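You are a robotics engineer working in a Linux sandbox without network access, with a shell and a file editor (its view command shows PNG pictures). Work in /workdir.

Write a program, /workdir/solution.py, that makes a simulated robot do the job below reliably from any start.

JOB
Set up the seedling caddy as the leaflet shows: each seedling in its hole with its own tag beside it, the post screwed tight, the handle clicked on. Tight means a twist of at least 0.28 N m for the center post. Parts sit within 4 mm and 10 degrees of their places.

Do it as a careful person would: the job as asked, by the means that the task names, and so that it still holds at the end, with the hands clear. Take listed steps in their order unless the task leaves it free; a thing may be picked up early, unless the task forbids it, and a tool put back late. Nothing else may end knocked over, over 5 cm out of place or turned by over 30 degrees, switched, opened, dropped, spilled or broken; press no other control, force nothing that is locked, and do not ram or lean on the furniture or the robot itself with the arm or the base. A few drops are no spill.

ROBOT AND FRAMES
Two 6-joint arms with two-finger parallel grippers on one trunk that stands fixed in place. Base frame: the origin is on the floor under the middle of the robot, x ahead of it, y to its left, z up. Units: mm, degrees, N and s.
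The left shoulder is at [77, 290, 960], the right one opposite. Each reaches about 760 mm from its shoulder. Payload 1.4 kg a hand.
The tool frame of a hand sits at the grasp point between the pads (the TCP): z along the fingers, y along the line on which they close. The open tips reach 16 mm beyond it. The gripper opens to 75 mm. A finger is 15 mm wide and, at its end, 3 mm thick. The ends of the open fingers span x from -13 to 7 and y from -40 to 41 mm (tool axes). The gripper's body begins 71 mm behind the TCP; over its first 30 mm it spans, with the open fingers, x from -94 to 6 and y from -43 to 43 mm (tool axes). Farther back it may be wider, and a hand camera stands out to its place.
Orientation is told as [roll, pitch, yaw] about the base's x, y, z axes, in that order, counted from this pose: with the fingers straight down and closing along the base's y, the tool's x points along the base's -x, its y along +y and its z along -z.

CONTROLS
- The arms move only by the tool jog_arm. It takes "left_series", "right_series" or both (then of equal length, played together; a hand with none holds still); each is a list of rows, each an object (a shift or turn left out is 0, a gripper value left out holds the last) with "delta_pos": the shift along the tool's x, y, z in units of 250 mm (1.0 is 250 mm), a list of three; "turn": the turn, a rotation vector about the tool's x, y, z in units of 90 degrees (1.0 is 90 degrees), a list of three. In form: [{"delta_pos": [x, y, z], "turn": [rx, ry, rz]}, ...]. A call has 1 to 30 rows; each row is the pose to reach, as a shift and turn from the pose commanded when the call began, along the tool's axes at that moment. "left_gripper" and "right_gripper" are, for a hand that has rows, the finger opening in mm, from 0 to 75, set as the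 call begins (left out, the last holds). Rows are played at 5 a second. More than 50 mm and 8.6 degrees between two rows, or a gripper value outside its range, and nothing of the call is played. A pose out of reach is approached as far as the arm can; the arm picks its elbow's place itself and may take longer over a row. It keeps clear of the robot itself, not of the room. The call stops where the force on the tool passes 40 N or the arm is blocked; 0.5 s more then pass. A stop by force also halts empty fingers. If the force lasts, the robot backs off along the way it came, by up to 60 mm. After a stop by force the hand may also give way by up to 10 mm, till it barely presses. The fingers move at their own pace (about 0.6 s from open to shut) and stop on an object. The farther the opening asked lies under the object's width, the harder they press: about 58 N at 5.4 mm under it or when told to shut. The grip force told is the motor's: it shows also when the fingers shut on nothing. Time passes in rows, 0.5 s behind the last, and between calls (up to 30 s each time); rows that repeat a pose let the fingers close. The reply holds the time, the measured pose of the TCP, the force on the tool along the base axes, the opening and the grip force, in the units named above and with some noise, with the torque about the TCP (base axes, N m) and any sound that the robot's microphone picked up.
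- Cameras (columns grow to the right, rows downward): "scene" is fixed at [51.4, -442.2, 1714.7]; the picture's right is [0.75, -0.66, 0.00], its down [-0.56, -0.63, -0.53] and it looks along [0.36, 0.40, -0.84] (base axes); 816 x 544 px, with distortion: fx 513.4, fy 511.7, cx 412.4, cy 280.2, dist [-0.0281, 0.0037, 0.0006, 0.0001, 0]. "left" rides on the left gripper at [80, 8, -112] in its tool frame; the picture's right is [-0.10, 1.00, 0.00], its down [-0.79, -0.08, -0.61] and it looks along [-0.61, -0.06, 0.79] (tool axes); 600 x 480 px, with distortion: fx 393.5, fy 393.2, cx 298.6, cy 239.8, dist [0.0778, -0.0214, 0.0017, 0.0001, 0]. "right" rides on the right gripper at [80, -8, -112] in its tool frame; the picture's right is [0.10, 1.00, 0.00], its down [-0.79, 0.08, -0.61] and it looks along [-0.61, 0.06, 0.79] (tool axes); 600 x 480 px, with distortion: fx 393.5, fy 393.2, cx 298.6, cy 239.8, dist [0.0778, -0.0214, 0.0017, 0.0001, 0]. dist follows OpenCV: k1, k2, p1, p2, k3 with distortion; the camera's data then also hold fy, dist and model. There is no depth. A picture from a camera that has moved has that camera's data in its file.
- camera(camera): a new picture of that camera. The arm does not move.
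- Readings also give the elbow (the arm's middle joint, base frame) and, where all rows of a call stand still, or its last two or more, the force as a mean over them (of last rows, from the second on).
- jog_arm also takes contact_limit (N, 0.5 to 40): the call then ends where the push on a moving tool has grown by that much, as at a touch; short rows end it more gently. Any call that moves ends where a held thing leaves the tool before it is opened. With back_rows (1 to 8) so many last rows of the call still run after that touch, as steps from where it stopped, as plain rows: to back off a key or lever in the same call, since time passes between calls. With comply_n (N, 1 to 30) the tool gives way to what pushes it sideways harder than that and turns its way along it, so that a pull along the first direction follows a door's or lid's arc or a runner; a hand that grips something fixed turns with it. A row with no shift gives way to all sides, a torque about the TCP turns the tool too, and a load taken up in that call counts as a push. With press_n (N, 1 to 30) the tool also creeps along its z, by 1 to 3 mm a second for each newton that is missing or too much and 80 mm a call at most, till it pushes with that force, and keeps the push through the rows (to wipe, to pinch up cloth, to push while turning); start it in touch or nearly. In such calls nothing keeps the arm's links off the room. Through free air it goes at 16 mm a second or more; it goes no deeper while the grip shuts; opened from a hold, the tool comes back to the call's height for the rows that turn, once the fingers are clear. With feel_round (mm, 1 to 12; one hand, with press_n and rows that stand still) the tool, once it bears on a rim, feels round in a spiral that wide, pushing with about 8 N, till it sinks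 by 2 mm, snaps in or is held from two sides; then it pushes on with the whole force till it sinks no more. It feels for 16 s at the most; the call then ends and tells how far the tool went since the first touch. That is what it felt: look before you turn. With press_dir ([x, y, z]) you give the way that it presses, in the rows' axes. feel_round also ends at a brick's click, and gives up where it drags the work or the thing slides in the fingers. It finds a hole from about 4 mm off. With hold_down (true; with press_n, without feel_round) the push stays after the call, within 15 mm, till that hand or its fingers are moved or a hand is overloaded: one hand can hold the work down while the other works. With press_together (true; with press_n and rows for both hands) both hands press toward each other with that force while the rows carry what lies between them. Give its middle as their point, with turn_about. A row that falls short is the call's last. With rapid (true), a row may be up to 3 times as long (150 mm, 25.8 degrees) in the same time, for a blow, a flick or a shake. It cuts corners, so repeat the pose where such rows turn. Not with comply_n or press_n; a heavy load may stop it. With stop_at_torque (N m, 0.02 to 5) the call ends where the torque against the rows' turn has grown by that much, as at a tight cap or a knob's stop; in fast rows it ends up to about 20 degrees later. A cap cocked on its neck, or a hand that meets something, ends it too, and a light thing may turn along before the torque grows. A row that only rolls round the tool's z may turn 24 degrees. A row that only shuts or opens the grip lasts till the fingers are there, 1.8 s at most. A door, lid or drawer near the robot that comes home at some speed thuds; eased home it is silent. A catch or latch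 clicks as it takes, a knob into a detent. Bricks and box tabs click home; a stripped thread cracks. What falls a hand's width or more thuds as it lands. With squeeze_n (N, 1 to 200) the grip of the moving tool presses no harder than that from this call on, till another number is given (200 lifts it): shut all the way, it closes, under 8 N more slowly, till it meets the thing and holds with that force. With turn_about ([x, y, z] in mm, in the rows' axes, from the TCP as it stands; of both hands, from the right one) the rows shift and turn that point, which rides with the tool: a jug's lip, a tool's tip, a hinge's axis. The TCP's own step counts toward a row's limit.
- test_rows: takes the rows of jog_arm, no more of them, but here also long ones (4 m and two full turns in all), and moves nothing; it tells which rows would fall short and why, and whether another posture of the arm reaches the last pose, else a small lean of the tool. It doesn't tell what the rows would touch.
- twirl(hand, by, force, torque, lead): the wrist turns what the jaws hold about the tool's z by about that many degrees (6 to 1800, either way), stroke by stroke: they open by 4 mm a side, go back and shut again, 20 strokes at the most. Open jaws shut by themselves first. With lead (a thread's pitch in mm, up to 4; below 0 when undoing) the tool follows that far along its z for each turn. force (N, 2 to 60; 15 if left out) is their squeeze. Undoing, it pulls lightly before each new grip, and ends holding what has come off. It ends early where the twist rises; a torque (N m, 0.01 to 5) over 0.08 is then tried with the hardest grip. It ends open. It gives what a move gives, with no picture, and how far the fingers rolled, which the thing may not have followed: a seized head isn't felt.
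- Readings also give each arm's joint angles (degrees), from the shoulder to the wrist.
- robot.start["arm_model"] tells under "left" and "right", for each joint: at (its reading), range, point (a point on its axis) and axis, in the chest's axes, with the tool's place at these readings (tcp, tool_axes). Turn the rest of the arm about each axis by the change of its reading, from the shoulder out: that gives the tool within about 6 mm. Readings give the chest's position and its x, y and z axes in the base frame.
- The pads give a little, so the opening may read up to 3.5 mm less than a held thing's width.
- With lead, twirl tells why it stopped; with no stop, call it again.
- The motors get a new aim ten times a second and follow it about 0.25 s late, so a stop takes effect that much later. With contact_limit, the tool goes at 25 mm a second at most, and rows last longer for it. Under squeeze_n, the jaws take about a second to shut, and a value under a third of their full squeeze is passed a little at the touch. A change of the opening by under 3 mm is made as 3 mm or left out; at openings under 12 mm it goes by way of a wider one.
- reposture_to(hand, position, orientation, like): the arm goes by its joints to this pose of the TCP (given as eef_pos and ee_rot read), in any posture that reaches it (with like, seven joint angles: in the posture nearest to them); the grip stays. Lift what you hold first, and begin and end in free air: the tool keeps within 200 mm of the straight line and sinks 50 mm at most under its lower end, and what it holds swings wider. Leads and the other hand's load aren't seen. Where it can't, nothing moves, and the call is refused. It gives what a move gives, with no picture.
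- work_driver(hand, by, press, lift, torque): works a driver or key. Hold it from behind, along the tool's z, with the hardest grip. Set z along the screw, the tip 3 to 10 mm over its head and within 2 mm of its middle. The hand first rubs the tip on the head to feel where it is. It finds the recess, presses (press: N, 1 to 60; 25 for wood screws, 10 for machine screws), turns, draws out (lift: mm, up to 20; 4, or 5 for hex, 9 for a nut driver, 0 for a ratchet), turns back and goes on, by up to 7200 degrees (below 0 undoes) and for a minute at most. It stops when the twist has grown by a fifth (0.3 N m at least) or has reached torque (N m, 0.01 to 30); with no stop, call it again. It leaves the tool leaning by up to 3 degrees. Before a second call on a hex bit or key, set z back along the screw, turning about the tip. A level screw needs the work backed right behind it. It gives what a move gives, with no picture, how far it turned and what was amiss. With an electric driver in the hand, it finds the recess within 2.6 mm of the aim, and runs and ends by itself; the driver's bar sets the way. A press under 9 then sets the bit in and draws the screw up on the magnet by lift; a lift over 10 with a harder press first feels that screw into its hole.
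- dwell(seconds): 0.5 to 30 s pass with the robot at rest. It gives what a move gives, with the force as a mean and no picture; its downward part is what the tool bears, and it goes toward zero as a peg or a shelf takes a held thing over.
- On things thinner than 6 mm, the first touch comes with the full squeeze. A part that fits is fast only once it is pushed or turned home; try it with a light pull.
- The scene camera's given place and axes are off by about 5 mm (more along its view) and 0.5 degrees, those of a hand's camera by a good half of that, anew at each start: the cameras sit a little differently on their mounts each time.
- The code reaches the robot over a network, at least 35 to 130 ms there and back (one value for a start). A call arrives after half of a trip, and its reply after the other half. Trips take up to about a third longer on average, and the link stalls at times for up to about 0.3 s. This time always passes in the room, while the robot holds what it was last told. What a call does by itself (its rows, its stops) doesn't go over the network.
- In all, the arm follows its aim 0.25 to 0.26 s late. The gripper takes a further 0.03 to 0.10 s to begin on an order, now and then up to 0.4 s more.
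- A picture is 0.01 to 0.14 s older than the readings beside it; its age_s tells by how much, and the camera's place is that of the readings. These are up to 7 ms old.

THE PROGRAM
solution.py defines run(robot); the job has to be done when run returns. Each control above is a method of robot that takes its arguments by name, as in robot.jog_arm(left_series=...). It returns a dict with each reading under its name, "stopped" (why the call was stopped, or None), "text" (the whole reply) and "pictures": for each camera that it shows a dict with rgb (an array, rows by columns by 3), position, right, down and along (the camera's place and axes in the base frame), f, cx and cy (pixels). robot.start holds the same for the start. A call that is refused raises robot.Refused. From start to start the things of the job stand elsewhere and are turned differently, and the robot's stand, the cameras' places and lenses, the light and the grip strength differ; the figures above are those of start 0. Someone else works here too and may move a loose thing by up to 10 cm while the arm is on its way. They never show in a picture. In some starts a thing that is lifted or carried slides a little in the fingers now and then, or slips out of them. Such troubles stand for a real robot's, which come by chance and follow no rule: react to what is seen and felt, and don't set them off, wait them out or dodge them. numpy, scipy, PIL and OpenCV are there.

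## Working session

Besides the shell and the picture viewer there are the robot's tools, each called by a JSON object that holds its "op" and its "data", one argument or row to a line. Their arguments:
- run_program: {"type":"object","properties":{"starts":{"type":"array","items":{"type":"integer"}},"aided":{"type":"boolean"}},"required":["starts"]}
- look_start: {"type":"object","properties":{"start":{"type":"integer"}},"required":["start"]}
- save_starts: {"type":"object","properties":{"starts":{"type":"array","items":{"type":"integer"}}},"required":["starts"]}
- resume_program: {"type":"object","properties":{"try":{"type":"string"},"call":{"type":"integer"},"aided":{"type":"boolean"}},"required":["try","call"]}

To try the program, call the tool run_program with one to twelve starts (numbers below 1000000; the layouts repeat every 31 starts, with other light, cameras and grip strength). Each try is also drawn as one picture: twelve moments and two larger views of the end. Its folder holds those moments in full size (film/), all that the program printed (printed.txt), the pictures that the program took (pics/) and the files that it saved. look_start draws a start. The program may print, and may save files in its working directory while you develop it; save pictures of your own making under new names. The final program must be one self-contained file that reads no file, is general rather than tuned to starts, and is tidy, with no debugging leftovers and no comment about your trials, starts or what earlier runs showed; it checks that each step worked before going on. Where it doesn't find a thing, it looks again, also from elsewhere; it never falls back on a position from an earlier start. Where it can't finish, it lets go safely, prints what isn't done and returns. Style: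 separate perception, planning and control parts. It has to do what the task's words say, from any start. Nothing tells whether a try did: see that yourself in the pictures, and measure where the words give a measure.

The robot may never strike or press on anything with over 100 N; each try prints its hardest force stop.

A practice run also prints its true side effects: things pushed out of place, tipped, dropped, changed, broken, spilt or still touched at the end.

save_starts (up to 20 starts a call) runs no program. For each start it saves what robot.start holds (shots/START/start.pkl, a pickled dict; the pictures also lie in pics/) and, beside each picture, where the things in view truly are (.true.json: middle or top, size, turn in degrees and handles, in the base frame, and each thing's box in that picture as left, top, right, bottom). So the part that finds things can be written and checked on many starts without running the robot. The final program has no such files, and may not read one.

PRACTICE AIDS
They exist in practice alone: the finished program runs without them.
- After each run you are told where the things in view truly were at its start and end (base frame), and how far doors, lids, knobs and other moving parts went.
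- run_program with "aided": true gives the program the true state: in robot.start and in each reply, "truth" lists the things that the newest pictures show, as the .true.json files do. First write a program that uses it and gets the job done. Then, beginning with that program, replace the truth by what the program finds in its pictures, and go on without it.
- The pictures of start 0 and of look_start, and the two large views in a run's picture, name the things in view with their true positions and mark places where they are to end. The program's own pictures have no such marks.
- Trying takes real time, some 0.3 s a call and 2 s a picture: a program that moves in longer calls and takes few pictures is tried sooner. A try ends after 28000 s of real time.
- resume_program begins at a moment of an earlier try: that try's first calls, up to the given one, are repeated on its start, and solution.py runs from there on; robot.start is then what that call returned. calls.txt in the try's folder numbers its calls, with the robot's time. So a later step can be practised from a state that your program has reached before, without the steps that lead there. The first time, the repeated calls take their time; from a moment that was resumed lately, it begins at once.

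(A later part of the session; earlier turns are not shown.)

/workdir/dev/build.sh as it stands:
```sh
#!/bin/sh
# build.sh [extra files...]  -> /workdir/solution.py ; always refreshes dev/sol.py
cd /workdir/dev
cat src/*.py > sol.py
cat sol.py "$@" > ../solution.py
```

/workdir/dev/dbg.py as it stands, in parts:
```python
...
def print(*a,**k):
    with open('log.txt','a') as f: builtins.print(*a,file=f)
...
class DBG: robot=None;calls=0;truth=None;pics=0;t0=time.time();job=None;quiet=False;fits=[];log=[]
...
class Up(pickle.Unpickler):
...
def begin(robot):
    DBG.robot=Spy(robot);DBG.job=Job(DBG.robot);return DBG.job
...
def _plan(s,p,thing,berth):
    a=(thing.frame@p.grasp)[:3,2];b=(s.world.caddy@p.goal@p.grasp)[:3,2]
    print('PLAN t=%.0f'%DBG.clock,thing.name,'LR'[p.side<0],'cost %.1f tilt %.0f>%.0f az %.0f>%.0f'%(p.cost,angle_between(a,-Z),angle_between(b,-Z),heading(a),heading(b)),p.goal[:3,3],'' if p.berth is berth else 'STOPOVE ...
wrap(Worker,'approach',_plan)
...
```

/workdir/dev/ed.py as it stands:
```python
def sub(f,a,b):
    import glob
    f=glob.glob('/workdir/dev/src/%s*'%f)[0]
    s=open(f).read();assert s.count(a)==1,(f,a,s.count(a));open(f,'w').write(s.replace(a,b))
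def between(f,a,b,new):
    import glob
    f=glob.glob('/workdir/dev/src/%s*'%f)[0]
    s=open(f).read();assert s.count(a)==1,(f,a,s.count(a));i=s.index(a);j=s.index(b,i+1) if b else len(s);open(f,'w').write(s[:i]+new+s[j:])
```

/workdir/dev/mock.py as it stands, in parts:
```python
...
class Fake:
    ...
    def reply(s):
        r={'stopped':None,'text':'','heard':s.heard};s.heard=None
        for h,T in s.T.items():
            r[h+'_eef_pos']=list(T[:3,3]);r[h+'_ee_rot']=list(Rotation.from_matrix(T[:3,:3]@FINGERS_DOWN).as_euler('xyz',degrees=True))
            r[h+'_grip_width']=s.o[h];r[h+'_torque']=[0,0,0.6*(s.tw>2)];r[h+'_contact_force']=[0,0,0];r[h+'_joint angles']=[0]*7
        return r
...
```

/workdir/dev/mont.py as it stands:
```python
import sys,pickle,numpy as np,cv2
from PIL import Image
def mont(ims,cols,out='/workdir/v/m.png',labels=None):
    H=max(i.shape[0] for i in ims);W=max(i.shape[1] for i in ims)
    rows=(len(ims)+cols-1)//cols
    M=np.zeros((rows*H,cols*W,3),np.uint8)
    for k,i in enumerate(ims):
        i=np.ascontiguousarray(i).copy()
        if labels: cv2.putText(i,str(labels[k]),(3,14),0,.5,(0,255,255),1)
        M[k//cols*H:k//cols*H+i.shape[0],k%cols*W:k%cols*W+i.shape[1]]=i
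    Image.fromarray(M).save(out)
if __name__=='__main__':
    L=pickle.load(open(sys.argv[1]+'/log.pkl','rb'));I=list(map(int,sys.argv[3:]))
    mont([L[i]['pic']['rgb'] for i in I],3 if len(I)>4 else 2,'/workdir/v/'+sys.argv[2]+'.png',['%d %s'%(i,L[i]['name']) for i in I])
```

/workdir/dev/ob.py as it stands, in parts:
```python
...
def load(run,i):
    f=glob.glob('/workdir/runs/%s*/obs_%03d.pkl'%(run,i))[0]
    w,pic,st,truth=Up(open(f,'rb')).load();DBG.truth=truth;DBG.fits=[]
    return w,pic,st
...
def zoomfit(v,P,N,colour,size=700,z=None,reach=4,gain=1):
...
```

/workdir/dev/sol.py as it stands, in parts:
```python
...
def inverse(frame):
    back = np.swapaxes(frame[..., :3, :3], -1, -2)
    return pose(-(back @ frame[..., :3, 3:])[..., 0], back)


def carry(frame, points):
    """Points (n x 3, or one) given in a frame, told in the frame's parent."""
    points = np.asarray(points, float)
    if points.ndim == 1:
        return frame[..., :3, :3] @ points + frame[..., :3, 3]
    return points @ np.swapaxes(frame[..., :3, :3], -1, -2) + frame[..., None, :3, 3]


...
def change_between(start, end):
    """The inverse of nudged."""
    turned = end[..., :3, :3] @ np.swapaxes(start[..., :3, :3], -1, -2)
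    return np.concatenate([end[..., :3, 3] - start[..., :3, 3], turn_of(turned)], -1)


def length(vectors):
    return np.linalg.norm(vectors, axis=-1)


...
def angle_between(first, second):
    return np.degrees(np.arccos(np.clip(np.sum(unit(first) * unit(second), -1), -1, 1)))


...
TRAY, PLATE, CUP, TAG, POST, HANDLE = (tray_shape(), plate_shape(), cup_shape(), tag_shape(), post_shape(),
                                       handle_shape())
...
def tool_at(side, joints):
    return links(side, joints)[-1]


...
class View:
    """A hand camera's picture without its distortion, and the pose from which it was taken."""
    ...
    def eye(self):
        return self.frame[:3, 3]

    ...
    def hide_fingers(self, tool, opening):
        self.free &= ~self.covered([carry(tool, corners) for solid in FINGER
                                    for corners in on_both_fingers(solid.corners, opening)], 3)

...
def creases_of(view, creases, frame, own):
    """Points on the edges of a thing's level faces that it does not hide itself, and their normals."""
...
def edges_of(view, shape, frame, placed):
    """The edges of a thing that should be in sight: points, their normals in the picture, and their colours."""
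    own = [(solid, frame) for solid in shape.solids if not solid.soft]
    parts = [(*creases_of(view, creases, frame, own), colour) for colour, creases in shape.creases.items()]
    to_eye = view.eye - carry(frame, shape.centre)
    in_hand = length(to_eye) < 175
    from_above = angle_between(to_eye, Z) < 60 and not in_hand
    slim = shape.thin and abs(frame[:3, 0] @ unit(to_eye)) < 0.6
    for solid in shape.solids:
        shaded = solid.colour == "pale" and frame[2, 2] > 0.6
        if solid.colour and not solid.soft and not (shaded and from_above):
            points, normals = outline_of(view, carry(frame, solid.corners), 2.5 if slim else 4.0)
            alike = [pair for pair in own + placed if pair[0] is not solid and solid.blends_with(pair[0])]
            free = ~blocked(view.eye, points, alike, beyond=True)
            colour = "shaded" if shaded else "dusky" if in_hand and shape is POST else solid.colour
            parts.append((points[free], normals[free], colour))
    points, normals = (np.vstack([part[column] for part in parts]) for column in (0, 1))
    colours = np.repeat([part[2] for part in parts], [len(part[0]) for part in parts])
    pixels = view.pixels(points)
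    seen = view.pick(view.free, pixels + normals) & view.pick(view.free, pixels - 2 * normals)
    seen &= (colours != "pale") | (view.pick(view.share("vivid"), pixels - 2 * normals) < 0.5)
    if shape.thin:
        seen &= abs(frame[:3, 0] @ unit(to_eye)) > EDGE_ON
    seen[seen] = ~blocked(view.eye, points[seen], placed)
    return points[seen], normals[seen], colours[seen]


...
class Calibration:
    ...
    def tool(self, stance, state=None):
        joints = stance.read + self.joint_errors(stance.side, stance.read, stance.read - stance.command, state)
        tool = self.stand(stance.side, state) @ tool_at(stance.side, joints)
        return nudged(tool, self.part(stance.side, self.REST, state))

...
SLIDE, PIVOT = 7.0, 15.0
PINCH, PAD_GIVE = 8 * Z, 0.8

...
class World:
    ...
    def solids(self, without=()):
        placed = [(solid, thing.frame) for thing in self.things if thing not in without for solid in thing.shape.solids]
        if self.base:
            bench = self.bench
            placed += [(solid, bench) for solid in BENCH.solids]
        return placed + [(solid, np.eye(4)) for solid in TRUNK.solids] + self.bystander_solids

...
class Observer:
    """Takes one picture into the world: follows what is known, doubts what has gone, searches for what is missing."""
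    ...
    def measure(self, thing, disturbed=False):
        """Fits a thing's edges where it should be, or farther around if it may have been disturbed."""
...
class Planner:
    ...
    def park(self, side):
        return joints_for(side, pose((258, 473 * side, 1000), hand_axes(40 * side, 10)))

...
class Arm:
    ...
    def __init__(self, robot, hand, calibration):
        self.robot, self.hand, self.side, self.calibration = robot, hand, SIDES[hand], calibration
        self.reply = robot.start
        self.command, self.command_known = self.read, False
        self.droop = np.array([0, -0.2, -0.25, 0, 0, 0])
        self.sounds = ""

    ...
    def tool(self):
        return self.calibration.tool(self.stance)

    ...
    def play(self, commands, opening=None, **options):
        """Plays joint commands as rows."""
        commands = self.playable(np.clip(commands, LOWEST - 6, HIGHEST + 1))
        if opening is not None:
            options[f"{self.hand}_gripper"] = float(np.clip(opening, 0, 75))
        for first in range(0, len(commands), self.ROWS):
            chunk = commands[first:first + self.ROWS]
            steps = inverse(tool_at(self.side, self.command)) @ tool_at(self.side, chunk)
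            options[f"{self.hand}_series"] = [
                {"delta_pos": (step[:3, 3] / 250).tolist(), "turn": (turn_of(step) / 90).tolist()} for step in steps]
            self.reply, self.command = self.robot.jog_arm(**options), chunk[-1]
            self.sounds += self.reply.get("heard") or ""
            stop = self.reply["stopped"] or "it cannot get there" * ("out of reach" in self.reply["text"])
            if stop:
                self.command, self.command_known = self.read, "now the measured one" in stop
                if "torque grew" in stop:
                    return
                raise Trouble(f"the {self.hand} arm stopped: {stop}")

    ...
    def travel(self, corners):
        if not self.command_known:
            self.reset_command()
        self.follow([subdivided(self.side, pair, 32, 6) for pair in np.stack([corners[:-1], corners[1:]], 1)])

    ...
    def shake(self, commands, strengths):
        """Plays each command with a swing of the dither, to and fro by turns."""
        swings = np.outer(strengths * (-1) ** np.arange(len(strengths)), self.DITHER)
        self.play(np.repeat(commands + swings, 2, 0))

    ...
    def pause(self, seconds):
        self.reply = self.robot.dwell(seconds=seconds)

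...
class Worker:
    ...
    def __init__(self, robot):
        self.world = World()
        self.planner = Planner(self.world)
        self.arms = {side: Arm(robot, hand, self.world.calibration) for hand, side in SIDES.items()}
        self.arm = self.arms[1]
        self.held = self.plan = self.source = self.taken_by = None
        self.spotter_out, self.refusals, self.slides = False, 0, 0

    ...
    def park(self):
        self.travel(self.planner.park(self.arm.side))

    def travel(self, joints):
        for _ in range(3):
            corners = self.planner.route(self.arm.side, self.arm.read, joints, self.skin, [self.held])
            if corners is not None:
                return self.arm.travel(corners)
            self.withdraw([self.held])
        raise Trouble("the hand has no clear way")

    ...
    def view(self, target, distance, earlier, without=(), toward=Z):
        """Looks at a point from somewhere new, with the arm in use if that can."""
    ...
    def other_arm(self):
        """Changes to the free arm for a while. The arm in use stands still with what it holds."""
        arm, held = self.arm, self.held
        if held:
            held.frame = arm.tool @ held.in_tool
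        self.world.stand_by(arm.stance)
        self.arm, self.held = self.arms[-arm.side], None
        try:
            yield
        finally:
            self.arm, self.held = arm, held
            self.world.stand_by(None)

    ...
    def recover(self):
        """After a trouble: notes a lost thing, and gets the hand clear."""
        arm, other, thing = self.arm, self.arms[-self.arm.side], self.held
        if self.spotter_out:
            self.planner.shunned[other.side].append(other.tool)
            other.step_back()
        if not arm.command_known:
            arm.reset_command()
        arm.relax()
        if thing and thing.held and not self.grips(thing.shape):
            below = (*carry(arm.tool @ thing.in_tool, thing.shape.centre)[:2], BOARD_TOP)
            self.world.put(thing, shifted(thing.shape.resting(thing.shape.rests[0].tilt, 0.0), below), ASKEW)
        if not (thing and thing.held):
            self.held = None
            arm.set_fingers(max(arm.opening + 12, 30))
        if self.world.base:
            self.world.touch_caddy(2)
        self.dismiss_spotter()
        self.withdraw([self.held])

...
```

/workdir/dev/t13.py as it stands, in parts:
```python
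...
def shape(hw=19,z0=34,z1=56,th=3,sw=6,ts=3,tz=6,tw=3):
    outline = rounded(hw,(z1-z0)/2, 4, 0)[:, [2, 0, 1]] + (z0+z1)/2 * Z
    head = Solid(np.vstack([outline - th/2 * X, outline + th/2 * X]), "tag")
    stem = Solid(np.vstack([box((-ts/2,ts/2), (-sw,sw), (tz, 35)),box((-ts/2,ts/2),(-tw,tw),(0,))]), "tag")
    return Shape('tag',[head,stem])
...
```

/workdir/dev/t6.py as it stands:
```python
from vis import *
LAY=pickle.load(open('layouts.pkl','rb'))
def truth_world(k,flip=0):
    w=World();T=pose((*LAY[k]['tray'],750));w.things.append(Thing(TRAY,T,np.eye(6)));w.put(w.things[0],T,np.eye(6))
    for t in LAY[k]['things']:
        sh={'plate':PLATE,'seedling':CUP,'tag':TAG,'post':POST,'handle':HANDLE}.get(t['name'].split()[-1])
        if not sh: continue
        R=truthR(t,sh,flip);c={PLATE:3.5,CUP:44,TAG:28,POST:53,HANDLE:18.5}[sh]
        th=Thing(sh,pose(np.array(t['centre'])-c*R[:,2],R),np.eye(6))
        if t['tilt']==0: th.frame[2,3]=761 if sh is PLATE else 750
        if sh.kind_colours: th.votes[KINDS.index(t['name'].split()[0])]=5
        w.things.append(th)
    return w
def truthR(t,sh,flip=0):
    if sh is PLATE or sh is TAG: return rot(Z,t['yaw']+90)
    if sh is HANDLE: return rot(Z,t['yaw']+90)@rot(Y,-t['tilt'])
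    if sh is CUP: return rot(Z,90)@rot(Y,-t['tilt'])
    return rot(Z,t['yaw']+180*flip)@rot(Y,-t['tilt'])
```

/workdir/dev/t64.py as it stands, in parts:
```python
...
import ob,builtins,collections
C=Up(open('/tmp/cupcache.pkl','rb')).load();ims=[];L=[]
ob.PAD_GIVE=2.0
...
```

{"op": "resume_program", "data": {
  "try": "040_start193",
  "call": 454
}}

```text
start 193: the program ran to its end; ended at 1007 s after 4 calls; force stops 0; side effects: none; picture: runs/045_start193/film.png
truly, at the start (base frame, mm): cup plate middle [557.0, 289.0, 764.0], turned -83.0 degrees; collard seedling middle [660.0, -213.0, 794.0], turned 90.0 degrees; collard tag middle [459.0, -380.0, 778.0], turned -90.0 degrees; kohlrabi seedling middle [554.0, -210.0, 794.0], turned -100.0 degrees; kohlrabi tag middle [409.0, -380.0, 778.0], turned -90.0 degrees; mustard seedling middle [679.0, -339.0, 795.0], turned -70.0 degrees; mustard tag middle [409.0, -210.0, 778.0], turned -90.0 degrees; mustard seedling middle [601.0, -372.0, 795.0], turned -82.0 degrees; mustard tag middle [459.0, -295.0, 778.0], turned -90.0 degrees; collard seedling middle [554.0, -296.0, 794.0], turned -88.0 degrees; collard tag middle [459.0, -210.0, 778.0], turned -90.0 degrees; kohlrabi seedling middle [617.0, -522.0, 764.0], turned -2.0 degrees; kohlrabi tag middle [409.0, -295.0, 778.0], turned -90.0 degrees; center post middle [360.0, 196.0, 757.0], turned -104.0 degrees; carry handle middle [404.0, 364.0, 761.0], turned 94.0 degrees; caddy board middle [544.0, -20.0, 754.0], turned -90.0 degrees
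truly, at the end (base frame, mm): cup plate middle [514.0, -19.0, 783.0], turned -92.0 degrees; collard seedling middle [471.0, 63.0, 798.0], turned 125.0 degrees; collard tag middle [459.0, -380.0, 778.0], turned -90.0 degrees; kohlrabi seedling middle [552.0, -101.0, 798.0], turned -143.0 degrees; kohlrabi tag middle [409.0, -380.0, 778.0], turned -90.0 degrees; mustard seedling middle [558.0, 60.0, 799.0], turned -95.0 degrees; mustard tag middle [409.0, -210.0, 778.0], turned -90.0 degrees; mustard seedling middle [468.0, -97.0, 799.0], turned 18.0 degrees; mustard tag middle [459.0, -295.0, 778.0], turned -90.0 degrees; collard seedling middle [556.0, -19.0, 798.0], turned -150.0 degrees; collard tag middle [459.0, -210.0, 778.0], turned -90.0 degrees; kohlrabi seedling middle [469.0, -17.0, 798.0], turned 108.0 degrees; kohlrabi tag middle [409.0, -295.0, 778.0], turned -90.0 degrees; center post middle [360.0, 196.0, 757.0], turned -104.0 degrees; carry handle middle [404.0, 364.0, 761.0], turned 94.0 degrees
-1 read-park [ 0.65 -0.05 -0.5  -0.26  0.67  0.45] [ 3.2 -0.9  2.4]
settled-park [ 0.1  -0.91  0.26 -1.07  0.81 -0.29] [ 0.8 -3.5  2.8]
settled-park [ 0.15 -0.93  0.23 -1.03  1.02 -0.24] [ 0.5 -3.7  3. ]
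1 read-park [-0.   -1.5   0.55  0.66 -0.34 -0.2 ] [-4.  -4.6  3.9]
settled-park [-0.22 -1.4   0.64  0.88 -0.74 -0.22] [-4.8 -5.5  3.1]
settled-park [-0.2  -1.33  0.53  0.82 -0.57 -0.4 ] [-4.6 -4.6  3.3]
```

```bash
cd /workdir/dev; cat > /tmp/x1.py <<'E'
def run(robot):
    import builtins
    j=begin(robot)
    for s in (-1,):
        R=j.arms[s];p=j.planner.park(s);q0=R.read
        builtins.print(s,'read-park',q0-p,(tool_at(s,q0)-tool_at(s,p))[:3,3])
        for k in range(3):
            R.shake(q0,np.linspace(2.2,0.3,12))
            builtins.print('settled-park',R.read-p,(tool_at(s,R.read)-tool_at(s,p))[:3,3])
E
./build.sh dbg.py /tmp/x1.py
```

```text
(no output)
```

{"op": "resume_program", "data": {
  "try": "040_start193",
  "call": 258
}}

```text
start 193: the program ran to its end; ended at 559 s after 3 calls; force stops 0; side effects: caddy plant5 is still touched; picture: runs/046_start193/film.png
truly, at the start (base frame, mm): cup plate middle [557.0, 289.0, 764.0], turned -83.0 degrees; collard seedling middle [660.0, -213.0, 794.0], turned 90.0 degrees; collard tag middle [459.0, -380.0, 778.0], turned -90.0 degrees; kohlrabi seedling middle [554.0, -210.0, 794.0], turned -100.0 degrees; kohlrabi tag middle [409.0, -380.0, 778.0], turned -90.0 degrees; mustard seedling middle [679.0, -339.0, 795.0], turned -70.0 degrees; mustard tag middle [409.0, -210.0, 778.0], turned -90.0 degrees; mustard seedling middle [601.0, -372.0, 795.0], turned -82.0 degrees; mustard tag middle [459.0, -295.0, 778.0], turned -90.0 degrees; collard seedling middle [554.0, -296.0, 794.0], turned -88.0 degrees; collard tag middle [459.0, -210.0, 778.0], turned -90.0 degrees; kohlrabi seedling middle [617.0, -522.0, 764.0], turned -2.0 degrees; kohlrabi tag middle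 [409.0, -295.0, 778.0], turned -90.0 degrees; center post middle [360.0, 196.0, 757.0], turned -104.0 degrees; carry handle middle [404.0, 364.0, 761.0], turned 94.0 degrees; caddy board middle [544.0, -20.0, 754.0], turned -90.0 degrees
truly, at the end (base frame, mm): cup plate middle [514.0, -21.0, 783.0], turned -91.0 degrees; collard tag middle [459.0, -380.0, 778.0], turned -90.0 degrees; kohlrabi seedling middle [556.0, -102.0, 798.0], turned -152.0 degrees; kohlrabi tag middle [409.0, -380.0, 778.0], turned -90.0 degrees; mustard seedling middle [557.0, 59.0, 799.0], turned -95.0 degrees; mustard tag middle [409.0, -210.0, 778.0], turned -90.0 degrees; mustard seedling middle [601.0, -372.0, 795.0], turned -82.0 degrees; mustard tag middle [459.0, -295.0, 778.0], turned -90.0 degrees; collard seedling middle [556.0, -21.0, 798.0], turned -149.0 degrees; collard tag middle [459.0, -210.0, 778.0], turned -90.0 degrees; kohlrabi seedling middle [488.0, 151.0, 774.0], turned 59.0 degrees; kohlrabi tag middle [409.0, -295.0, 778.0], turned -90.0 degrees; center post middle [360.0, 196.0, 757.0], turned -104.0 degrees; carry handle middle [404.0, 364.0, 761.0], turned 94.0 degrees; green drip tray middle [514.0, -22.0, 780.0], turned -91.0 degrees; caddy board middle [544.0, -20.0, 754.0], turned -90.0 degrees
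-1 read-park [ 0.17 -0.48  0.22  0.06  0.28  0.46] [-0.9  1.2  1.1]
settled-park [-0.34 -1.1   0.43  0.79 -0.55  0.25] [-4.2  4.   2.8]
settled-park [-0.28 -0.93  0.4   0.74 -0.73  0.41] [-3.3  4.4  2.2]
settled-park [-0.13 -0.87  0.32  0.66 -0.42  0.46] [-2.9  3.8  2.3]
```

```bash
cd /workdir/dev
cat > /tmp/x1.py <<'E'
def run(robot):
    import builtins
    j=begin(robot)
    for side in (1,-1):
        j.arm=j.arms[side];j.park()
    L,R=j.arms[1],j.arms[-1];p=j.planner.park(-1)
    def torque():
        q=L.command+np.outer(np.arange(1,12),(0,0,0,6,0,0))*-1
        q0=L.read
        L.play(L.command+np.outer(np.arange(1,5),(0,0,0,0,0,-6)))
        L.play(L.command+np.outer(np.arange(1,12),(0,0,0,0,0,7)),stop_at_torque=0.02);builtins.print(L.reply['stopped'])
    def contact():
        try:
            L.play(L.command+np.outer(np.arange(1,5),(0,-1,0,0,0,0)))
            L.play(L.command+np.outer(np.arange(1,8),(0,1,0,0,0,0)),contact_limit=0.5)
        except Trouble as e: builtins.print(e)
    def short():
        try: L.play(L.command+np.outer(np.arange(1,8),(0,0,0,0,0,0))+np.outer(np.arange(1,8)/7,(0,0,0,0,0,-125-L.command[5])))
        except Trouble as e: builtins.print(e)
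    for tag,ev in (('none',lambda:0),('reposture',L.reset_command),('dwell',lambda:L.pause(2)),('torque',torque),('contact',contact),('short',short)):
        R.command_known=False
        R.travel(np.array([R.read,p+(8,10,-8,-8,8,8)]));R.travel(np.array([R.read,p]))
        c=R.command.copy();before=R.read-c
        ev()
        R.shake(c,np.linspace(2.2,0.3,12))
        builtins.print(tag,'read-cmd before',before,'settled-cmd',R.read-c)
E
./build.sh dbg.py /tmp/x1.py
```

```text
(no output)
```

{"op": "run_program", "data": {
  "starts": [0]
}}

```text
start 0: the program ran to its end; ended at 82 s after 35 calls; force stops 0; side effects: none; picture: runs/047_start0/film.png
truly, at the start (base frame, mm): cup plate middle [523.0, 423.0, 764.0], turned -77.0 degrees; collard seedling middle [599.0, -111.0, 794.0], turned -100.0 degrees; collard tag middle [409.0, -280.0, 778.0], turned -90.0 degrees; kohlrabi seedling middle [497.0, -116.0, 794.0], turned -176.0 degrees; kohlrabi tag middle [359.0, -280.0, 778.0], turned -90.0 degrees; mustard seedling middle [599.0, -195.0, 795.0], turned -88.0 degrees; mustard tag middle [359.0, -110.0, 778.0], turned -90.0 degrees; mustard seedling middle [520.0, -314.0, 795.0], turned 35.0 degrees; mustard tag middle [409.0, -195.0, 778.0], turned -90.0 degrees; collard seedling middle [504.0, -196.0, 794.0], turned -88.0 degrees; collard tag middle [409.0, -110.0, 778.0], turned -90.0 degrees; kohlrabi seedling middle [596.0, -346.0, 794.0], turned -92.0 degrees; kohlrabi tag middle [359.0, -195.0, 778.0], turned -90.0 degrees; center post middle [308.0, 291.0, 757.0], turned 135.0 degrees; carry handle middle [343.0, 375.0, 761.0], turned -35.0 degrees; caddy board middle [494.0, 80.0, 754.0], turned -90.0 degrees
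truly, at the end (base frame, mm): cup plate middle [523.0, 423.0, 764.0], turned -77.0 degrees; collard seedling middle [599.0, -111.0, 794.0], turned -100.0 degrees; collard tag middle [409.0, -280.0, 778.0], turned -90.0 degrees; kohlrabi seedling middle [497.0, -116.0, 794.0], turned -176.0 degrees; kohlrabi tag middle [359.0, -280.0, 778.0], turned -90.0 degrees; mustard seedling middle [599.0, -195.0, 795.0], turned -88.0 degrees; mustard tag middle [359.0, -110.0, 778.0], turned -90.0 degrees; mustard seedling middle [520.0, -314.0, 795.0], turned 35.0 degrees; mustard tag middle [409.0, -195.0, 778.0], turned -90.0 degrees; collard seedling middle [504.0, -196.0, 794.0], turned -88.0 degrees; collard tag middle [409.0, -110.0, 778.0], turned -90.0 degrees; kohlrabi seedling middle [596.0, -346.0, 794.0], turned -92.0 degrees; kohlrabi tag middle [359.0, -195.0, 778.0], turned -90.0 degrees; center post middle [308.0, 291.0, 757.0], turned 135.0 degrees; carry handle middle [343.0, 375.0, 761.0], turned -35.0 degrees
none read-cmd before [ 0.44  0.68 -0.3  -0.7   0.5   0.42] settled-cmd [-0.02  0.04  0.16 -0.    0.03 -0.03]
reposture read-cmd before [ 0.48  0.79 -0.56 -0.45  0.86  0.75] settled-cmd [ 0.04 -0.01  0.19 -0.08  0.04  0.03]
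dwell read-cmd before [ 0.45  0.59 -0.53 -0.48  0.74  0.63] settled-cmd [ 0.01 -0.06  0.12  0.14 -0.05  0.1 ]
None
torque read-cmd before [ 0.62  0.6  -0.71 -0.1   0.8   0.4 ] settled-cmd [ 0.09 -0.11  0.19  0.02  0.15  0.08]
the left arm stopped: stopped in row 1 (left hand): the force on the tool changed by as much as was asked; the commanded pose now lies on the row's line, as far along as the tool got
contact read-cmd before [ 0.59  0.81 -0.56 -0.37  0.88  0.86] settled-cmd [ 0.59  0.67 -0.24 -0.65  0.87  0.77]
the left arm stopped: it cannot get there
short read-cmd before [ 0.33  0.64 -0.69 -0.57  0.71  0.51] settled-cmd [-0.05 -0.07  0.31  0.06  0.03 -0.06]
```

```bash
cd /workdir/dev; ./build.sh; cat mock.py; python3 - <<'E'
import pickle,numpy as np
L=pickle.load(open('layouts.pkl','rb'))
print(type(L));k=list(L)[0] if isinstance(L,dict) else 0;print(L[k] if not isinstance(L[k],list) else L[k][:3])
E
```

```text
"""Control-flow smoke test: ideal arms, truth in place of pictures.  mock.py LAYOUT..."""
import sys,pickle,time,builtins
exec(open('/workdir/dev/sol.py').read())
src=open('/workdir/dev/t6.py').read().replace('from vis import *','');exec(src)
def tell(*a): pass
def off(*a): return 0
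LOG=[]
def print(*a):
    if not str(a[0]).startswith(' '): LOG.append(' '.join(map(str,a)))
class Fake:
    class Refused(Exception): pass
    def __init__(s):
        s.T={'left':pose((300,134,967),FINGERS_DOWN),'right':pose((258,-472,1027),FINGERS_DOWN)};s.o={'left':75.,'right':75.};s.n=0;s.tw=0;s.job=None;s.heard=None;s.start=s.reply()
    def reply(s):
        r={'stopped':None,'text':'','heard':s.heard};s.heard=None
        for h,T in s.T.items():
            r[h+'_eef_pos']=list(T[:3,3]);r[h+'_ee_rot']=list(Rotation.from_matrix(T[:3,:3]@FINGERS_DOWN).as_euler('xyz',degrees=True))
            r[h+'_grip_width']=s.o[h];r[h+'_torque']=[0,0,0.6*(s.tw>2)];r[h+'_contact_force']=[0,0,0];r[h+'_joint angles']=[0]*7
        return r
    def reposture_to(s,**k): return s.reply()
    def jog_arm(s,**k):
        s.n+=1
        for h in s.T:
            if h+'_series' in k:
                rows=k[h+'_series'];assert 1<=len(rows)<=30
                P=np.array([np.eye(4)]+[pose(np.array(r['delta_pos'])*250,turn(np.array(r['turn'])*90)) for r in rows]);c=change_between(P[:-1],P[1:])
                assert length(c[:,:3]).max()<50 and length(c[:,3:]).max()<8.6
                s.T[h]=s.T[h]@P[-1];s.tw+='stop_at_torque' in k
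                if h+'_gripper' in k:
                    s.o[h]=k[h+'_gripper']
                    if s.o[h]==0:
                        tool=s.job.arm.tool;t=min(s.job.world.things[1:],key=lambda t:length(carry(t.frame,t.shape.grasps[:,:3,3])-tool[:3,3]).min());s.o[h]=t.shape.width-1
                        if k['squeeze_n']==20: s.heard='snap'
        return s.reply()
def look(s):
    w=s.world;w.pictures+=1
    if not w.things:
        t=truth_world(K);w.things=t.things
        for x in w.things[:2]+[t.one(PLATE)]: w.put(x,x.frame,np.eye(6))
    for t in w.things:
        t.last_seen=w.pictures;t.doubted=False
        if t.held: t.frame=w.calibration.tool(w.bystander or s.arm.stance)@t.in_tool
        elif t.shape is POST and s.arm.robot.tw>2 and not t.frame[2,3]<799: t.frame=w.caddy@POST_BERTH.poses[0]
        elif t.shape is HANDLE and s.clicked: t.frame=w.caddy@HANDLE_BERTH.poses[0]
    return w.calibration.camera(s.arm.stance)[:3,3]
Worker.look=look
_cs=Worker.call_spotter
def cs(s):
    _cs(s)
    if s.spotter_out:
        d=s.world.calibration.camera(s.arms[-s.arm.side].stance)[:3,3]-s.held.frame[:3,3];LOG.append('(%d,%d,%d)'%(length(d),heading(d),90-angle_between(d,Z)))
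    else: LOG.append('(no spotter)')
Worker.call_spotter=cs
_eff=Arm.effort
Arm.effort=lambda s,*a:0*_eff(s,*a)
Arm.FRICTION=Arm.FRICTION*0.05;Arm.DITHER=Arm.DITHER*0.01
if __name__=='__main__':
  for K in map(int,sys.argv[1:]):
    t0=time.time();r=Fake();r.job=Job(r);LOG.clear();r.job.work();builtins.print(K,r.n,'%.0fs'%(time.time()-t0),' '.join(LOG)[:420],flush=True)
<class 'dict'>
{'tray': (514, 80), 'things': [{'name': 'cup plate', 'centre': [523.0, 423.0, 764.0], 'size': [244.0, 196.0, 29.0], 'yaw': -77.0, 'tilt': 0, 'foot_top_z': [750.0, 779.0], 'box': [270, 136, 388, 202]}, {'name': 'collard seedling', 'centre': [599.0, -111.0, 794.0], 'size': [51.0, 50.0, 88.0], 'yaw': -100.0, 'tilt': 0, 'foot_top_z': [750.0, 838.0], 'box': [490, 245, 516, 281]}, {'name': 'collard tag', 'centre': [409.0, -280.0, 778.0], 'size': [38.0, 3.0, 56.0], 'yaw': -90.0, 'tilt': 0, 'foot_top_z': [750.0, 806.0], 'box': [490, 365, 506, 382]}, {'name': 'kohlrabi seedling', 'centre': [497.0, -116.0, 794.0], 'size': [51.0, 50.0, 87.0], 'yaw': -176.0, 'tilt': 0, 'foot_top_z': [750.0, 837.0], 'box': [458, 275, 483, 310]}, {'name': 'kohlrabi tag', 'centre': [359.0, -280.0, 778.0], 'size': [38.0, 3.0, 56.0], 'yaw': -90.0, 'tilt': 0, 'foot_top_z': [750.0, 806.0]}, {'name': 'mustard seedling', 'centre': [599.0, -195.0, 795.0], 'size': [51.0, 50.0, 89.0], 'yaw': -88.0, 'tilt': 0, 'foot_top_z': [750.0, 839.0], 'box': [519, 271, 547, 307]}, {'name': 'mustard tag', 'centre': [359.0, -110.0, 778.0], 'size': [38.0, 3.0, 56.0], 'yaw': -90.0, 'tilt': 0, 'foot_top_z': [750.0, 806.0], 'box': [412, 321, 426, 339]}, {'name': 'mustard seedling', 'centre': [520.0, -314.0, 795.0], 'size': [51.0, 50.0, 89.0], 'yaw': 35.0, 'tilt': 0, 'foot_top_z': [750.0, 839.0], 'box': [537, 330, 563, 368]}, {'name': 'mustard tag',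 'centre': [409.0, -195.0, 778.0], 'size': [38.0, 3.0, 56.0], 'yaw': -90.0, 'tilt': 0, 'foot_top_z': [750.0, 806.0], 'box': [459, 335, 475, 353]}, {'name': 'collard seedling', 'centre': [504.0, -196.0, 794.0], 'size': [51.0, 50.0, 88.0], 'yaw': -88.0, 'tilt': 0, 'foot_top_z': [750.0, 838.0], 'box': [488, 296, 516, 333]}, {'name': 'collard tag', 'centre': [409.0, -110.0, 778.0], 'size': [38.0, 3.0, 56.0], 'yaw': -90.0, 'tilt': 0, 'foot_top_z': [750.0, 806.0], 'box': [430, 307, 444, 325]}, {'name': 'kohlrabi seedling', 'centre': [596.0, -346.0, 794.0], 'size': [51.0, 50.0, 87.0], 'yaw': -92.0, 'tilt': 0, 'foot_top_z': [750.0, 837.0], 'box': [574, 318, 607, 356]}, {'name': 'kohlrabi tag', 'centre': [359.0, -195.0, 778.0], 'size': [38.0, 3.0, 56.0], 'yaw': -90.0, 'tilt': 0, 'foot_top_z': [750.0, 806.0], 'box': [441, 350, 456, 368]}, {'name': 'center post', 'centre': [308.0, 291.0, 757.0], 'size': [27.0, 27.0, 106.0], 'yaw': 135.0, 'tilt': 99, 'foot_top_z': [733.0, 781.0], 'box': [272, 216, 306, 253]}, {'name': 'carry handle', 'centre': [343.0, 375.0, 761.0], 'size': [80.0, 24.0, 37.0], 'yaw': -35.0, 'tilt': 104, 'foot_top_z': [745.0, 777.0], 'box': [264, 197, 295, 215]}, {'name': 'caddy board', 'centre': [494.0, 80.0, 754.0], 'size': [860.0, 350.0, 28.0], 'yaw': -90.0, 'tilt': 0, 'foot_top_z': [740.0, 768.0], 'box': [244, 134, 604, 382]}]}
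```

```bash
cd /workdir/dev; python3 - <<'E'
import pickle,numpy as np
L=pickle.load(open('layouts.pkl','rb'))
for k in sorted(L):
    t=np.array(L[k]['tray']);o=[]
    for x in L[k]['things']:
        if 'post' in x['name'] or 'handle' in x['name']: o.append('%s (%d,%d,%d) y%d t%d'%(x['name'][-4:],*(np.array(x['centre'][:2])-t),x['centre'][2],x['yaw'],x['tilt']))
    print(k,*o)
E
ls ../runs/040_start215/pics/*.png | xargs -n1 basename | sed -n '120,140p' | tr '\n' ' '; cat ../runs/040_start215/printed.txt | head -4
```

```text
0 post (-206,211,757) y135 t99 ndle (-171,295,761) y-35 t104
1 post (-158,192,762) y-4 t87 ndle (-138,264,761) y-178 t104
2 post (-134,224,762) y-77 t87 ndle (-215,362,751) y91 t104
3 post (-169,180,762) y-71 t87 ndle (-208,279,755) y-78 t128
4 post (-137,274,762) y149 t87 ndle (-159,377,761) y141 t104
5 post (-183,248,759) y154 t90 ndle (-189,320,761) y140 t104
6 post (-157,261,762) y114 t87 ndle (-160,390,761) y-37 t104
7 post (-204,216,757) y-104 t97 ndle (-160,384,761) y94 t104
8 post (-147,255,762) y137 t87 ndle (-126,414,761) y-153 t104
9 post (-208,280,752) y162 t87 ndle (-159,352,761) y-136 t104
10 post (-145,210,803) y-90 t0 ndle (-174,296,761) y-62 t104
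11 post (-194,230,759) y-127 t80 ndle (-170,356,761) y-18 t104
12 post (-152,232,762) y-177 t86 ndle (-176,371,761) y-4 t104
13 post (-147,185,762) y-179 t86 ndle (-118,291,761) y-118 t104
14 post (-191,190,760) y167 t99 ndle (-209,330,755) y64 t79
15 post (-135,173,762) y16 t87 ndle (-189,340,761) y51 t104
16 post (-159,237,762) y163 t86 ndle (-135,367,761) y-154 t104
17 post (-160,226,762) y-107 t87 ndle (-155,385,761) y19 t104
18 post (-145,192,762) y-21 t87
19 post (-169,242,762) y-38 t86 ndle (-215,342,751) y91 t104
20 post (-133,239,762) y-152 t87 ndle (-136,412,761) y-96 t104
21 ndle (-184,310,761) y95 t104
22 post (-135,180,762) y138 t87 ndle (-124,322,761) y109 t104
23 post (-171,171,761) y-179 t84 ndle (-155,292,761) y-2 t104
24 post (-166,221,762) y-128 t86 ndle (-197,366,760) y52 t97
25 post (-202,248,758) y172 t99 ndle (-208,349,755) y-104 t128
26 post (-145,242,762) y-18 t87 ndle (-116,346,761) y-125 t104
27 post (-194,236,759) y-177 t99 ndle (-151,357,761) y176 t104
28 post (-184,182,759) y-174 t90 ndle (-165,274,761) y96 t104
29 post (-205,236,757) y166 t98 ndle (-168,361,761) y-78 t104
30 post (-149,193,762) y14 t87 ndle (-194,286,761) y83 t102
522_left.png 524_left.png 526_left.png 528_left.png 531_left.png 535_right.png 537_right.png 539_right.png 541_right.png 543_right.png 545_right.png 547_right.png 550_right.png 552_right.png 554_right.png 556_right.png 558_right.png 562_left.png 564_left.png 566_left.png 568_left.png Trouble: the mustard seedling is not where it was
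Trouble: the left arm stopped: stopped in row 8 (left hand): the held thing left the tool; the commanded pose is now the measured one
Trouble: the post is not to be seen
Trouble: the post is not to be seen
```

```bash
cd /workdir/runs; for f in $(grep -l "left the tool\|slipped out" */log.txt */printed.txt 2>/dev/null); do echo "== $f"; grep -B3 "left the tool\|slipped out" $f | grep -v "^   ! .*None" | cut -c1-140 | grep -v "^ pic" | head -8; done 2>/dev/null | head -90
```

```text
== 034_start103/log.txt
PLAN t=1315 handle L cost 3.6 tilt 20>85 az -150>-0 [  0.    0.  143.5] 
   before handle seen [-168.45  289.32   16.05] yaw 30.5 tilt 104.7 true [-152.  298.   11.] yaw 120.0 tilt 104 err [-0.91  0.15  0.38]
   ! 613 stopped in row 7 (left hand): the held thing left the tool; the commanded pose is now the measured one {}
Trouble: the left arm stopped: stopped in row 7 (left hand): the held thing left the tool; the commanded pose is now the measured one
== 037_start146/log.txt
    width 25.9 58.2 [-0.37  0.92  3.53 -0.15  0.07 -0.63]
   held post seen [-177.39  211.89   35.29] yaw 130.6 tilt 85.6 true [-138.  177.   38.] yaw 109.0 tilt 86 err [-0.05 -0.4   1.32]
   ! 401 stopped in row 5 (right hand): the held thing left the tool; the commanded pose is now the measured one {}
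Trouble: the right arm stopped: stopped in row 5 (right hand): the held thing left the tool; the commanded pose is now the measured one
== 037_start150/log.txt
   stroke post seen [-2.    0.9  49.56] yaw 75.8 tilt 0.2 true [ -2.   1. 101.] yaw 103.0 tilt 0 err [-0.06 -0.3   1.56]
     twist 4.88554150962986 [0.12, -0.37, 0.01] [-4.0, 0.3, 8.1] 25.8
   ! 518 stopped in row 28 (left hand): the held thing left the tool; the commanded pose is now the measured one {}
Trouble: the left arm stopped: stopped in row 28 (left hand): the held thing left the tool; the commanded pose is now the measured one
== 039_start176/log.txt
    width 23.0 54.5 [ 0.47 -0.    0.89 -0.06  0.24 -0.11]
   held plate seen [ 29.2  285.24  41.74] yaw 0.1 tilt 0.0 true [ 30. 285.  45.] yaw -90.0 tilt 0 err [-0.8   0.24  0.24]
   ! 47 stopped in row 8 (left hand): the held thing left the tool; the commanded pose is now the measured one {}
Trouble: the left arm stopped: stopped in row 8 (left hand): the held thing left the tool; the commanded pose is now the measured one
== 029_start1/printed.txt
     peck [-0.38  1.42] [-3.91 -3.2 ] [-1.65  2.88 -3.72] [0.4, 0.7, 3.6]
     peck [-0.73 -1.41] [-3.27 -3.93] [-1.25  1.53 -3.05] [0.2, 0.3, 3.0]
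     peck [1.59 0.58] [-3.02 -4.  ] [ 1.59  1.14 -3.92] [-0.5, 0.2, 2.8]
   ! 176 stopped in row 10 (right hand): the held thing left the tool; the commanded pose is now the measured one {}
Trouble: the right arm stopped: stopped in row 10 (right hand): the held thing left the tool; the commanded pose is now the measured one
   ! 177 stopped in row 1 (right hand): the held thing left the tool; the commanded pose is now the measured one {}
Trouble: the right arm stopped: stopped in row 1 (right hand): the held thing left the tool; the commanded pose is now the measured one
== 040_start186/printed.txt
Trouble: the left arm stopped: stopped in row 5 (left hand): the held thing left the tool; the commanded pose is now the measured one
== 040_start193/printed.txt
Trouble: the plate does not go down into its place
Trouble: the plate does not go down into its place
Trouble: the mustard seedling is not where it was
Trouble: the left arm stopped: stopped in row 7 (left hand): the held thing left the tool; the commanded pose is now the measured one
== 040_start215/printed.txt
Trouble: the mustard seedling is not where it was
Trouble: the left arm stopped: stopped in row 8 (left hand): the held thing left the tool; the commanded pose is now the measured one
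```

```bash
cd /workdir/dev; cat > /tmp/p1.py <<'E'
from ed import *
sub('60','''        self.reply = robot.start
''','''        self.reply, self.partner = robot.start, None
''')
sub('60','''                self.command, self.command_known = self.read, "now the measured one" in stop
''','''                # A stop changes the commands of both arms.
                self.command, self.command_known = self.read, "now the measured one" in stop
                self.partner.command, self.partner.command_known = self.partner.read, False
''')
sub('60','''        self.arm = self.arms[1]
        self.held = self.plan''','''        self.arm = self.arms[1]
        self.arm.partner, self.arms[-1].partner = self.arms[-1], self.arm
        self.held = self.plan''')
sub('60','self.arm, self.held = self.arms[-arm.side], None','self.arm, self.held = arm.partner, None')
sub('60','arm, other, thing = self.arm, self.arms[-self.arm.side], self.held','arm, other, thing = self.arm, self.arm.partner, self.held')
sub('47','PINCH, PAD_GIVE = 8 * Z, 0.8','PINCH, PAD_GIVE = 8 * Z, 2.0')
sub('40','''    parts = [(*creases_of(view, creases, frame, own), colour) for colour, creases in shape.creases.items()]
    to_eye = view.eye - carry(frame, shape.centre)
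    in_hand = length(to_eye) < 175
''','''    to_eye = view.eye - carry(frame, shape.centre)
    in_hand = length(to_eye) < 175
    parts = [(*creases_of(view, creases[creases[:, 6] == 0] if in_hand and shape is CUP else creases, frame, own), colour)
             for colour, creases in shape.creases.items()]
''')
E
PYTHONPATH=. python3 /tmp/p1.py; ./build.sh
cat > t67.py <<'E'
from ob import *
import ob,builtins,collections
C=Up(open('/tmp/cupcache.pkl','rb')).load();R=collections.defaultdict(list)
for run,k,w,st,pic,fr,board,T in C:
    v=View(pic);v.frame=fr;o=Observer(w,v,st);v.hide_fingers(o.calibration.tool(st),st.opening);t=[t for t in w.things if t.held][0]
    row=[]
    for wide in (False,True):
        f=o.measure(t,wide)
        oo=np.array([board[0]+20,board[1],750]);m=carry(inverse(w.bench)@f.frame,44*Z);c=[x for x in T if t.shape.name in x['name']]
        e=min((m-(x['centre']-oo) for x in c),key=length) if c else np.full(3,np.nan)
        row+=[f.quality,f.agreed,length(e)]
        if not wide: f0=f
    d=change_between(f0.frame,f.frame)
    R[0].append(row+[length(d[:3]),angle_between(f0.frame[:3,2],f.frame[:3,2])])
    if f.holds and f.agreed>1.15*f0.agreed+3 and f0.quality<.8: builtins.print(run,k,np.array(R[0][-1]))
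r=np.array(R[0]);builtins.print(np.nanpercentile(r,[0,2,10,50,90,100],0))
E
time python3 t67.py
```

```text
039_start156 35 [ 0.73 72.    2.82  0.96 95.    4.16  3.07  0.7 ]
039_start162 46 [ 0.79 80.    1.96  0.95 96.    6.21  5.22  1.28]
039_start165 49 [ 0.52 45.    1.54  0.66 63.    9.37 10.61  0.82]
039_start167 41 [ 0.47 45.    6.68  0.81 74.    3.23  9.77  0.48]
039_start167 45 [ 0.56 58.    6.57  0.79 79.    1.31  9.03  6.02]
039_start179 33 [ 0.6  62.    4.41  0.76 78.    8.78  4.49  0.98]
039_start179 34 [ 0.52 54.    2.4   0.67 70.    5.87  4.83  1.57]
039_start183 43 [ 0.79 59.    1.63  0.86 72.   10.42  8.72  0.59]
041_start193 25 [ 0.63 45.    4.49  0.87 69.    2.55  1.21  2.48]
041_start215 23 [ 0.7  71.    2.41  0.89 89.    1.    1.29  2.59]
[[  0.     0.     0.47   0.43   7.     0.42   0.     0.  ]
 [  0.52  45.     0.64   0.62  52.14   0.6    0.01   0.  ]
 [  0.65  61.9    0.9    0.69  69.9    0.9    0.02   0.01]
 [  0.84  97.     1.99   0.85  97.5    2.06   0.12   0.06]
 [  0.94 116.1    3.84   0.95 116.2    4.83   3.35   1.55]
 [  0.98 131.    10.37   0.98 132.    10.76  11.83  14.26]]
real	1m43.054s
user	1m41.020s
sys	0m1.486s
```

```bash
cd /workdir/dev; cat > t64.py <<'E'
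from ob import *
import ob,builtins,collections
C=Up(open('/tmp/cupcache.pkl','rb')).load();ims=[];L=[]
_fs=ob.fit_shape
def fs(view,shape,placed,expected,spread,start=None,squash=np.eye(4)):
    DBG.sq=squash;return _fs(view,shape,placed,expected,spread,start,squash)
ob.fit_shape=fs
sel=[c for c in C if (c[0][-3:],c[1]) in (('165',49),('183',43),('179',33),('162',46))]
for wide in (False,True):
  for run,k,w,st,pic,fr,board,T in sel:
    v=View(pic);v.frame=fr;o=Observer(w,v,st);v.hide_fingers(o.calibration.tool(st),st.opening);t=[t for t in w.things if t.held][0]
    f=o.measure(t,wide)
    oo=np.array([board[0]+20,board[1],750]);m=carry(inverse(w.bench)@f.frame,44*Z);c=[x for x in T if t.shape.name in x['name']]
    e=min((m-(x['centre']-oo) for x in c),key=length);tool=o.calibration.tool(st)
    print(run,k,st.opening,'err',e,'in tool',carry(inverse(tool)@f.frame,44*Z),'taken',carry(t.taken,44*Z),'tilt %.0f'%angle_between(tool[:3,2],-Z))
    ims.append(zoomfit(v,*edges_of(v,CUP,f.frame@DBG.sq,w.solids([t])),size=400));L.append('%s %d %d/%d'%(run[-3:],k,f.agreed,f.seen))
mont(ims,4,labels=L)
E
python3 t64.py
```

```text
039_start162 46 44.1 err [ 1.21 -1.28 -0.86] in tool [ 0.85 -0.21  6.81] taken [1.16 0.   6.63] tilt 18
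039_start165 49 44.2 err [-0.81 -0.33  1.26] in tool [-0.38  0.01  3.96] taken [-0.55  0.    5.37] tilt 0
039_start179 33 44.9 err [ 3.19 -3.04  0.23] in tool [-0.06  0.02  7.59] taken [-0.8  -0.    6.68] tilt 32
039_start183 43 44.5 err [ 1.13  0.23 -1.16] in tool [-1.25  0.08  4.78] taken [0.02 0.   4.49] tilt 1
039_start162 46 44.1 err [ 3.35 -2.97 -4.31] in tool [-0.64 -0.59 10.92] taken [1.16 0.   6.63] tilt 18
039_start165 49 44.2 err [ 3.6  -0.44 -8.64] in tool [-4.72  0.51 13.88] taken [-0.55  0.    5.37] tilt 0
039_start179 33 44.9 err [ 5.5  -6.   -3.29] in tool [-1.46  0.47 12.53] taken [-0.8  -0.    6.68] tilt 32
039_start183 43 44.5 err [ 4.65  0.34 -9.32] in tool [-4.74  0.27 12.95] taken [0.02 0.   4.49] tilt 1
```

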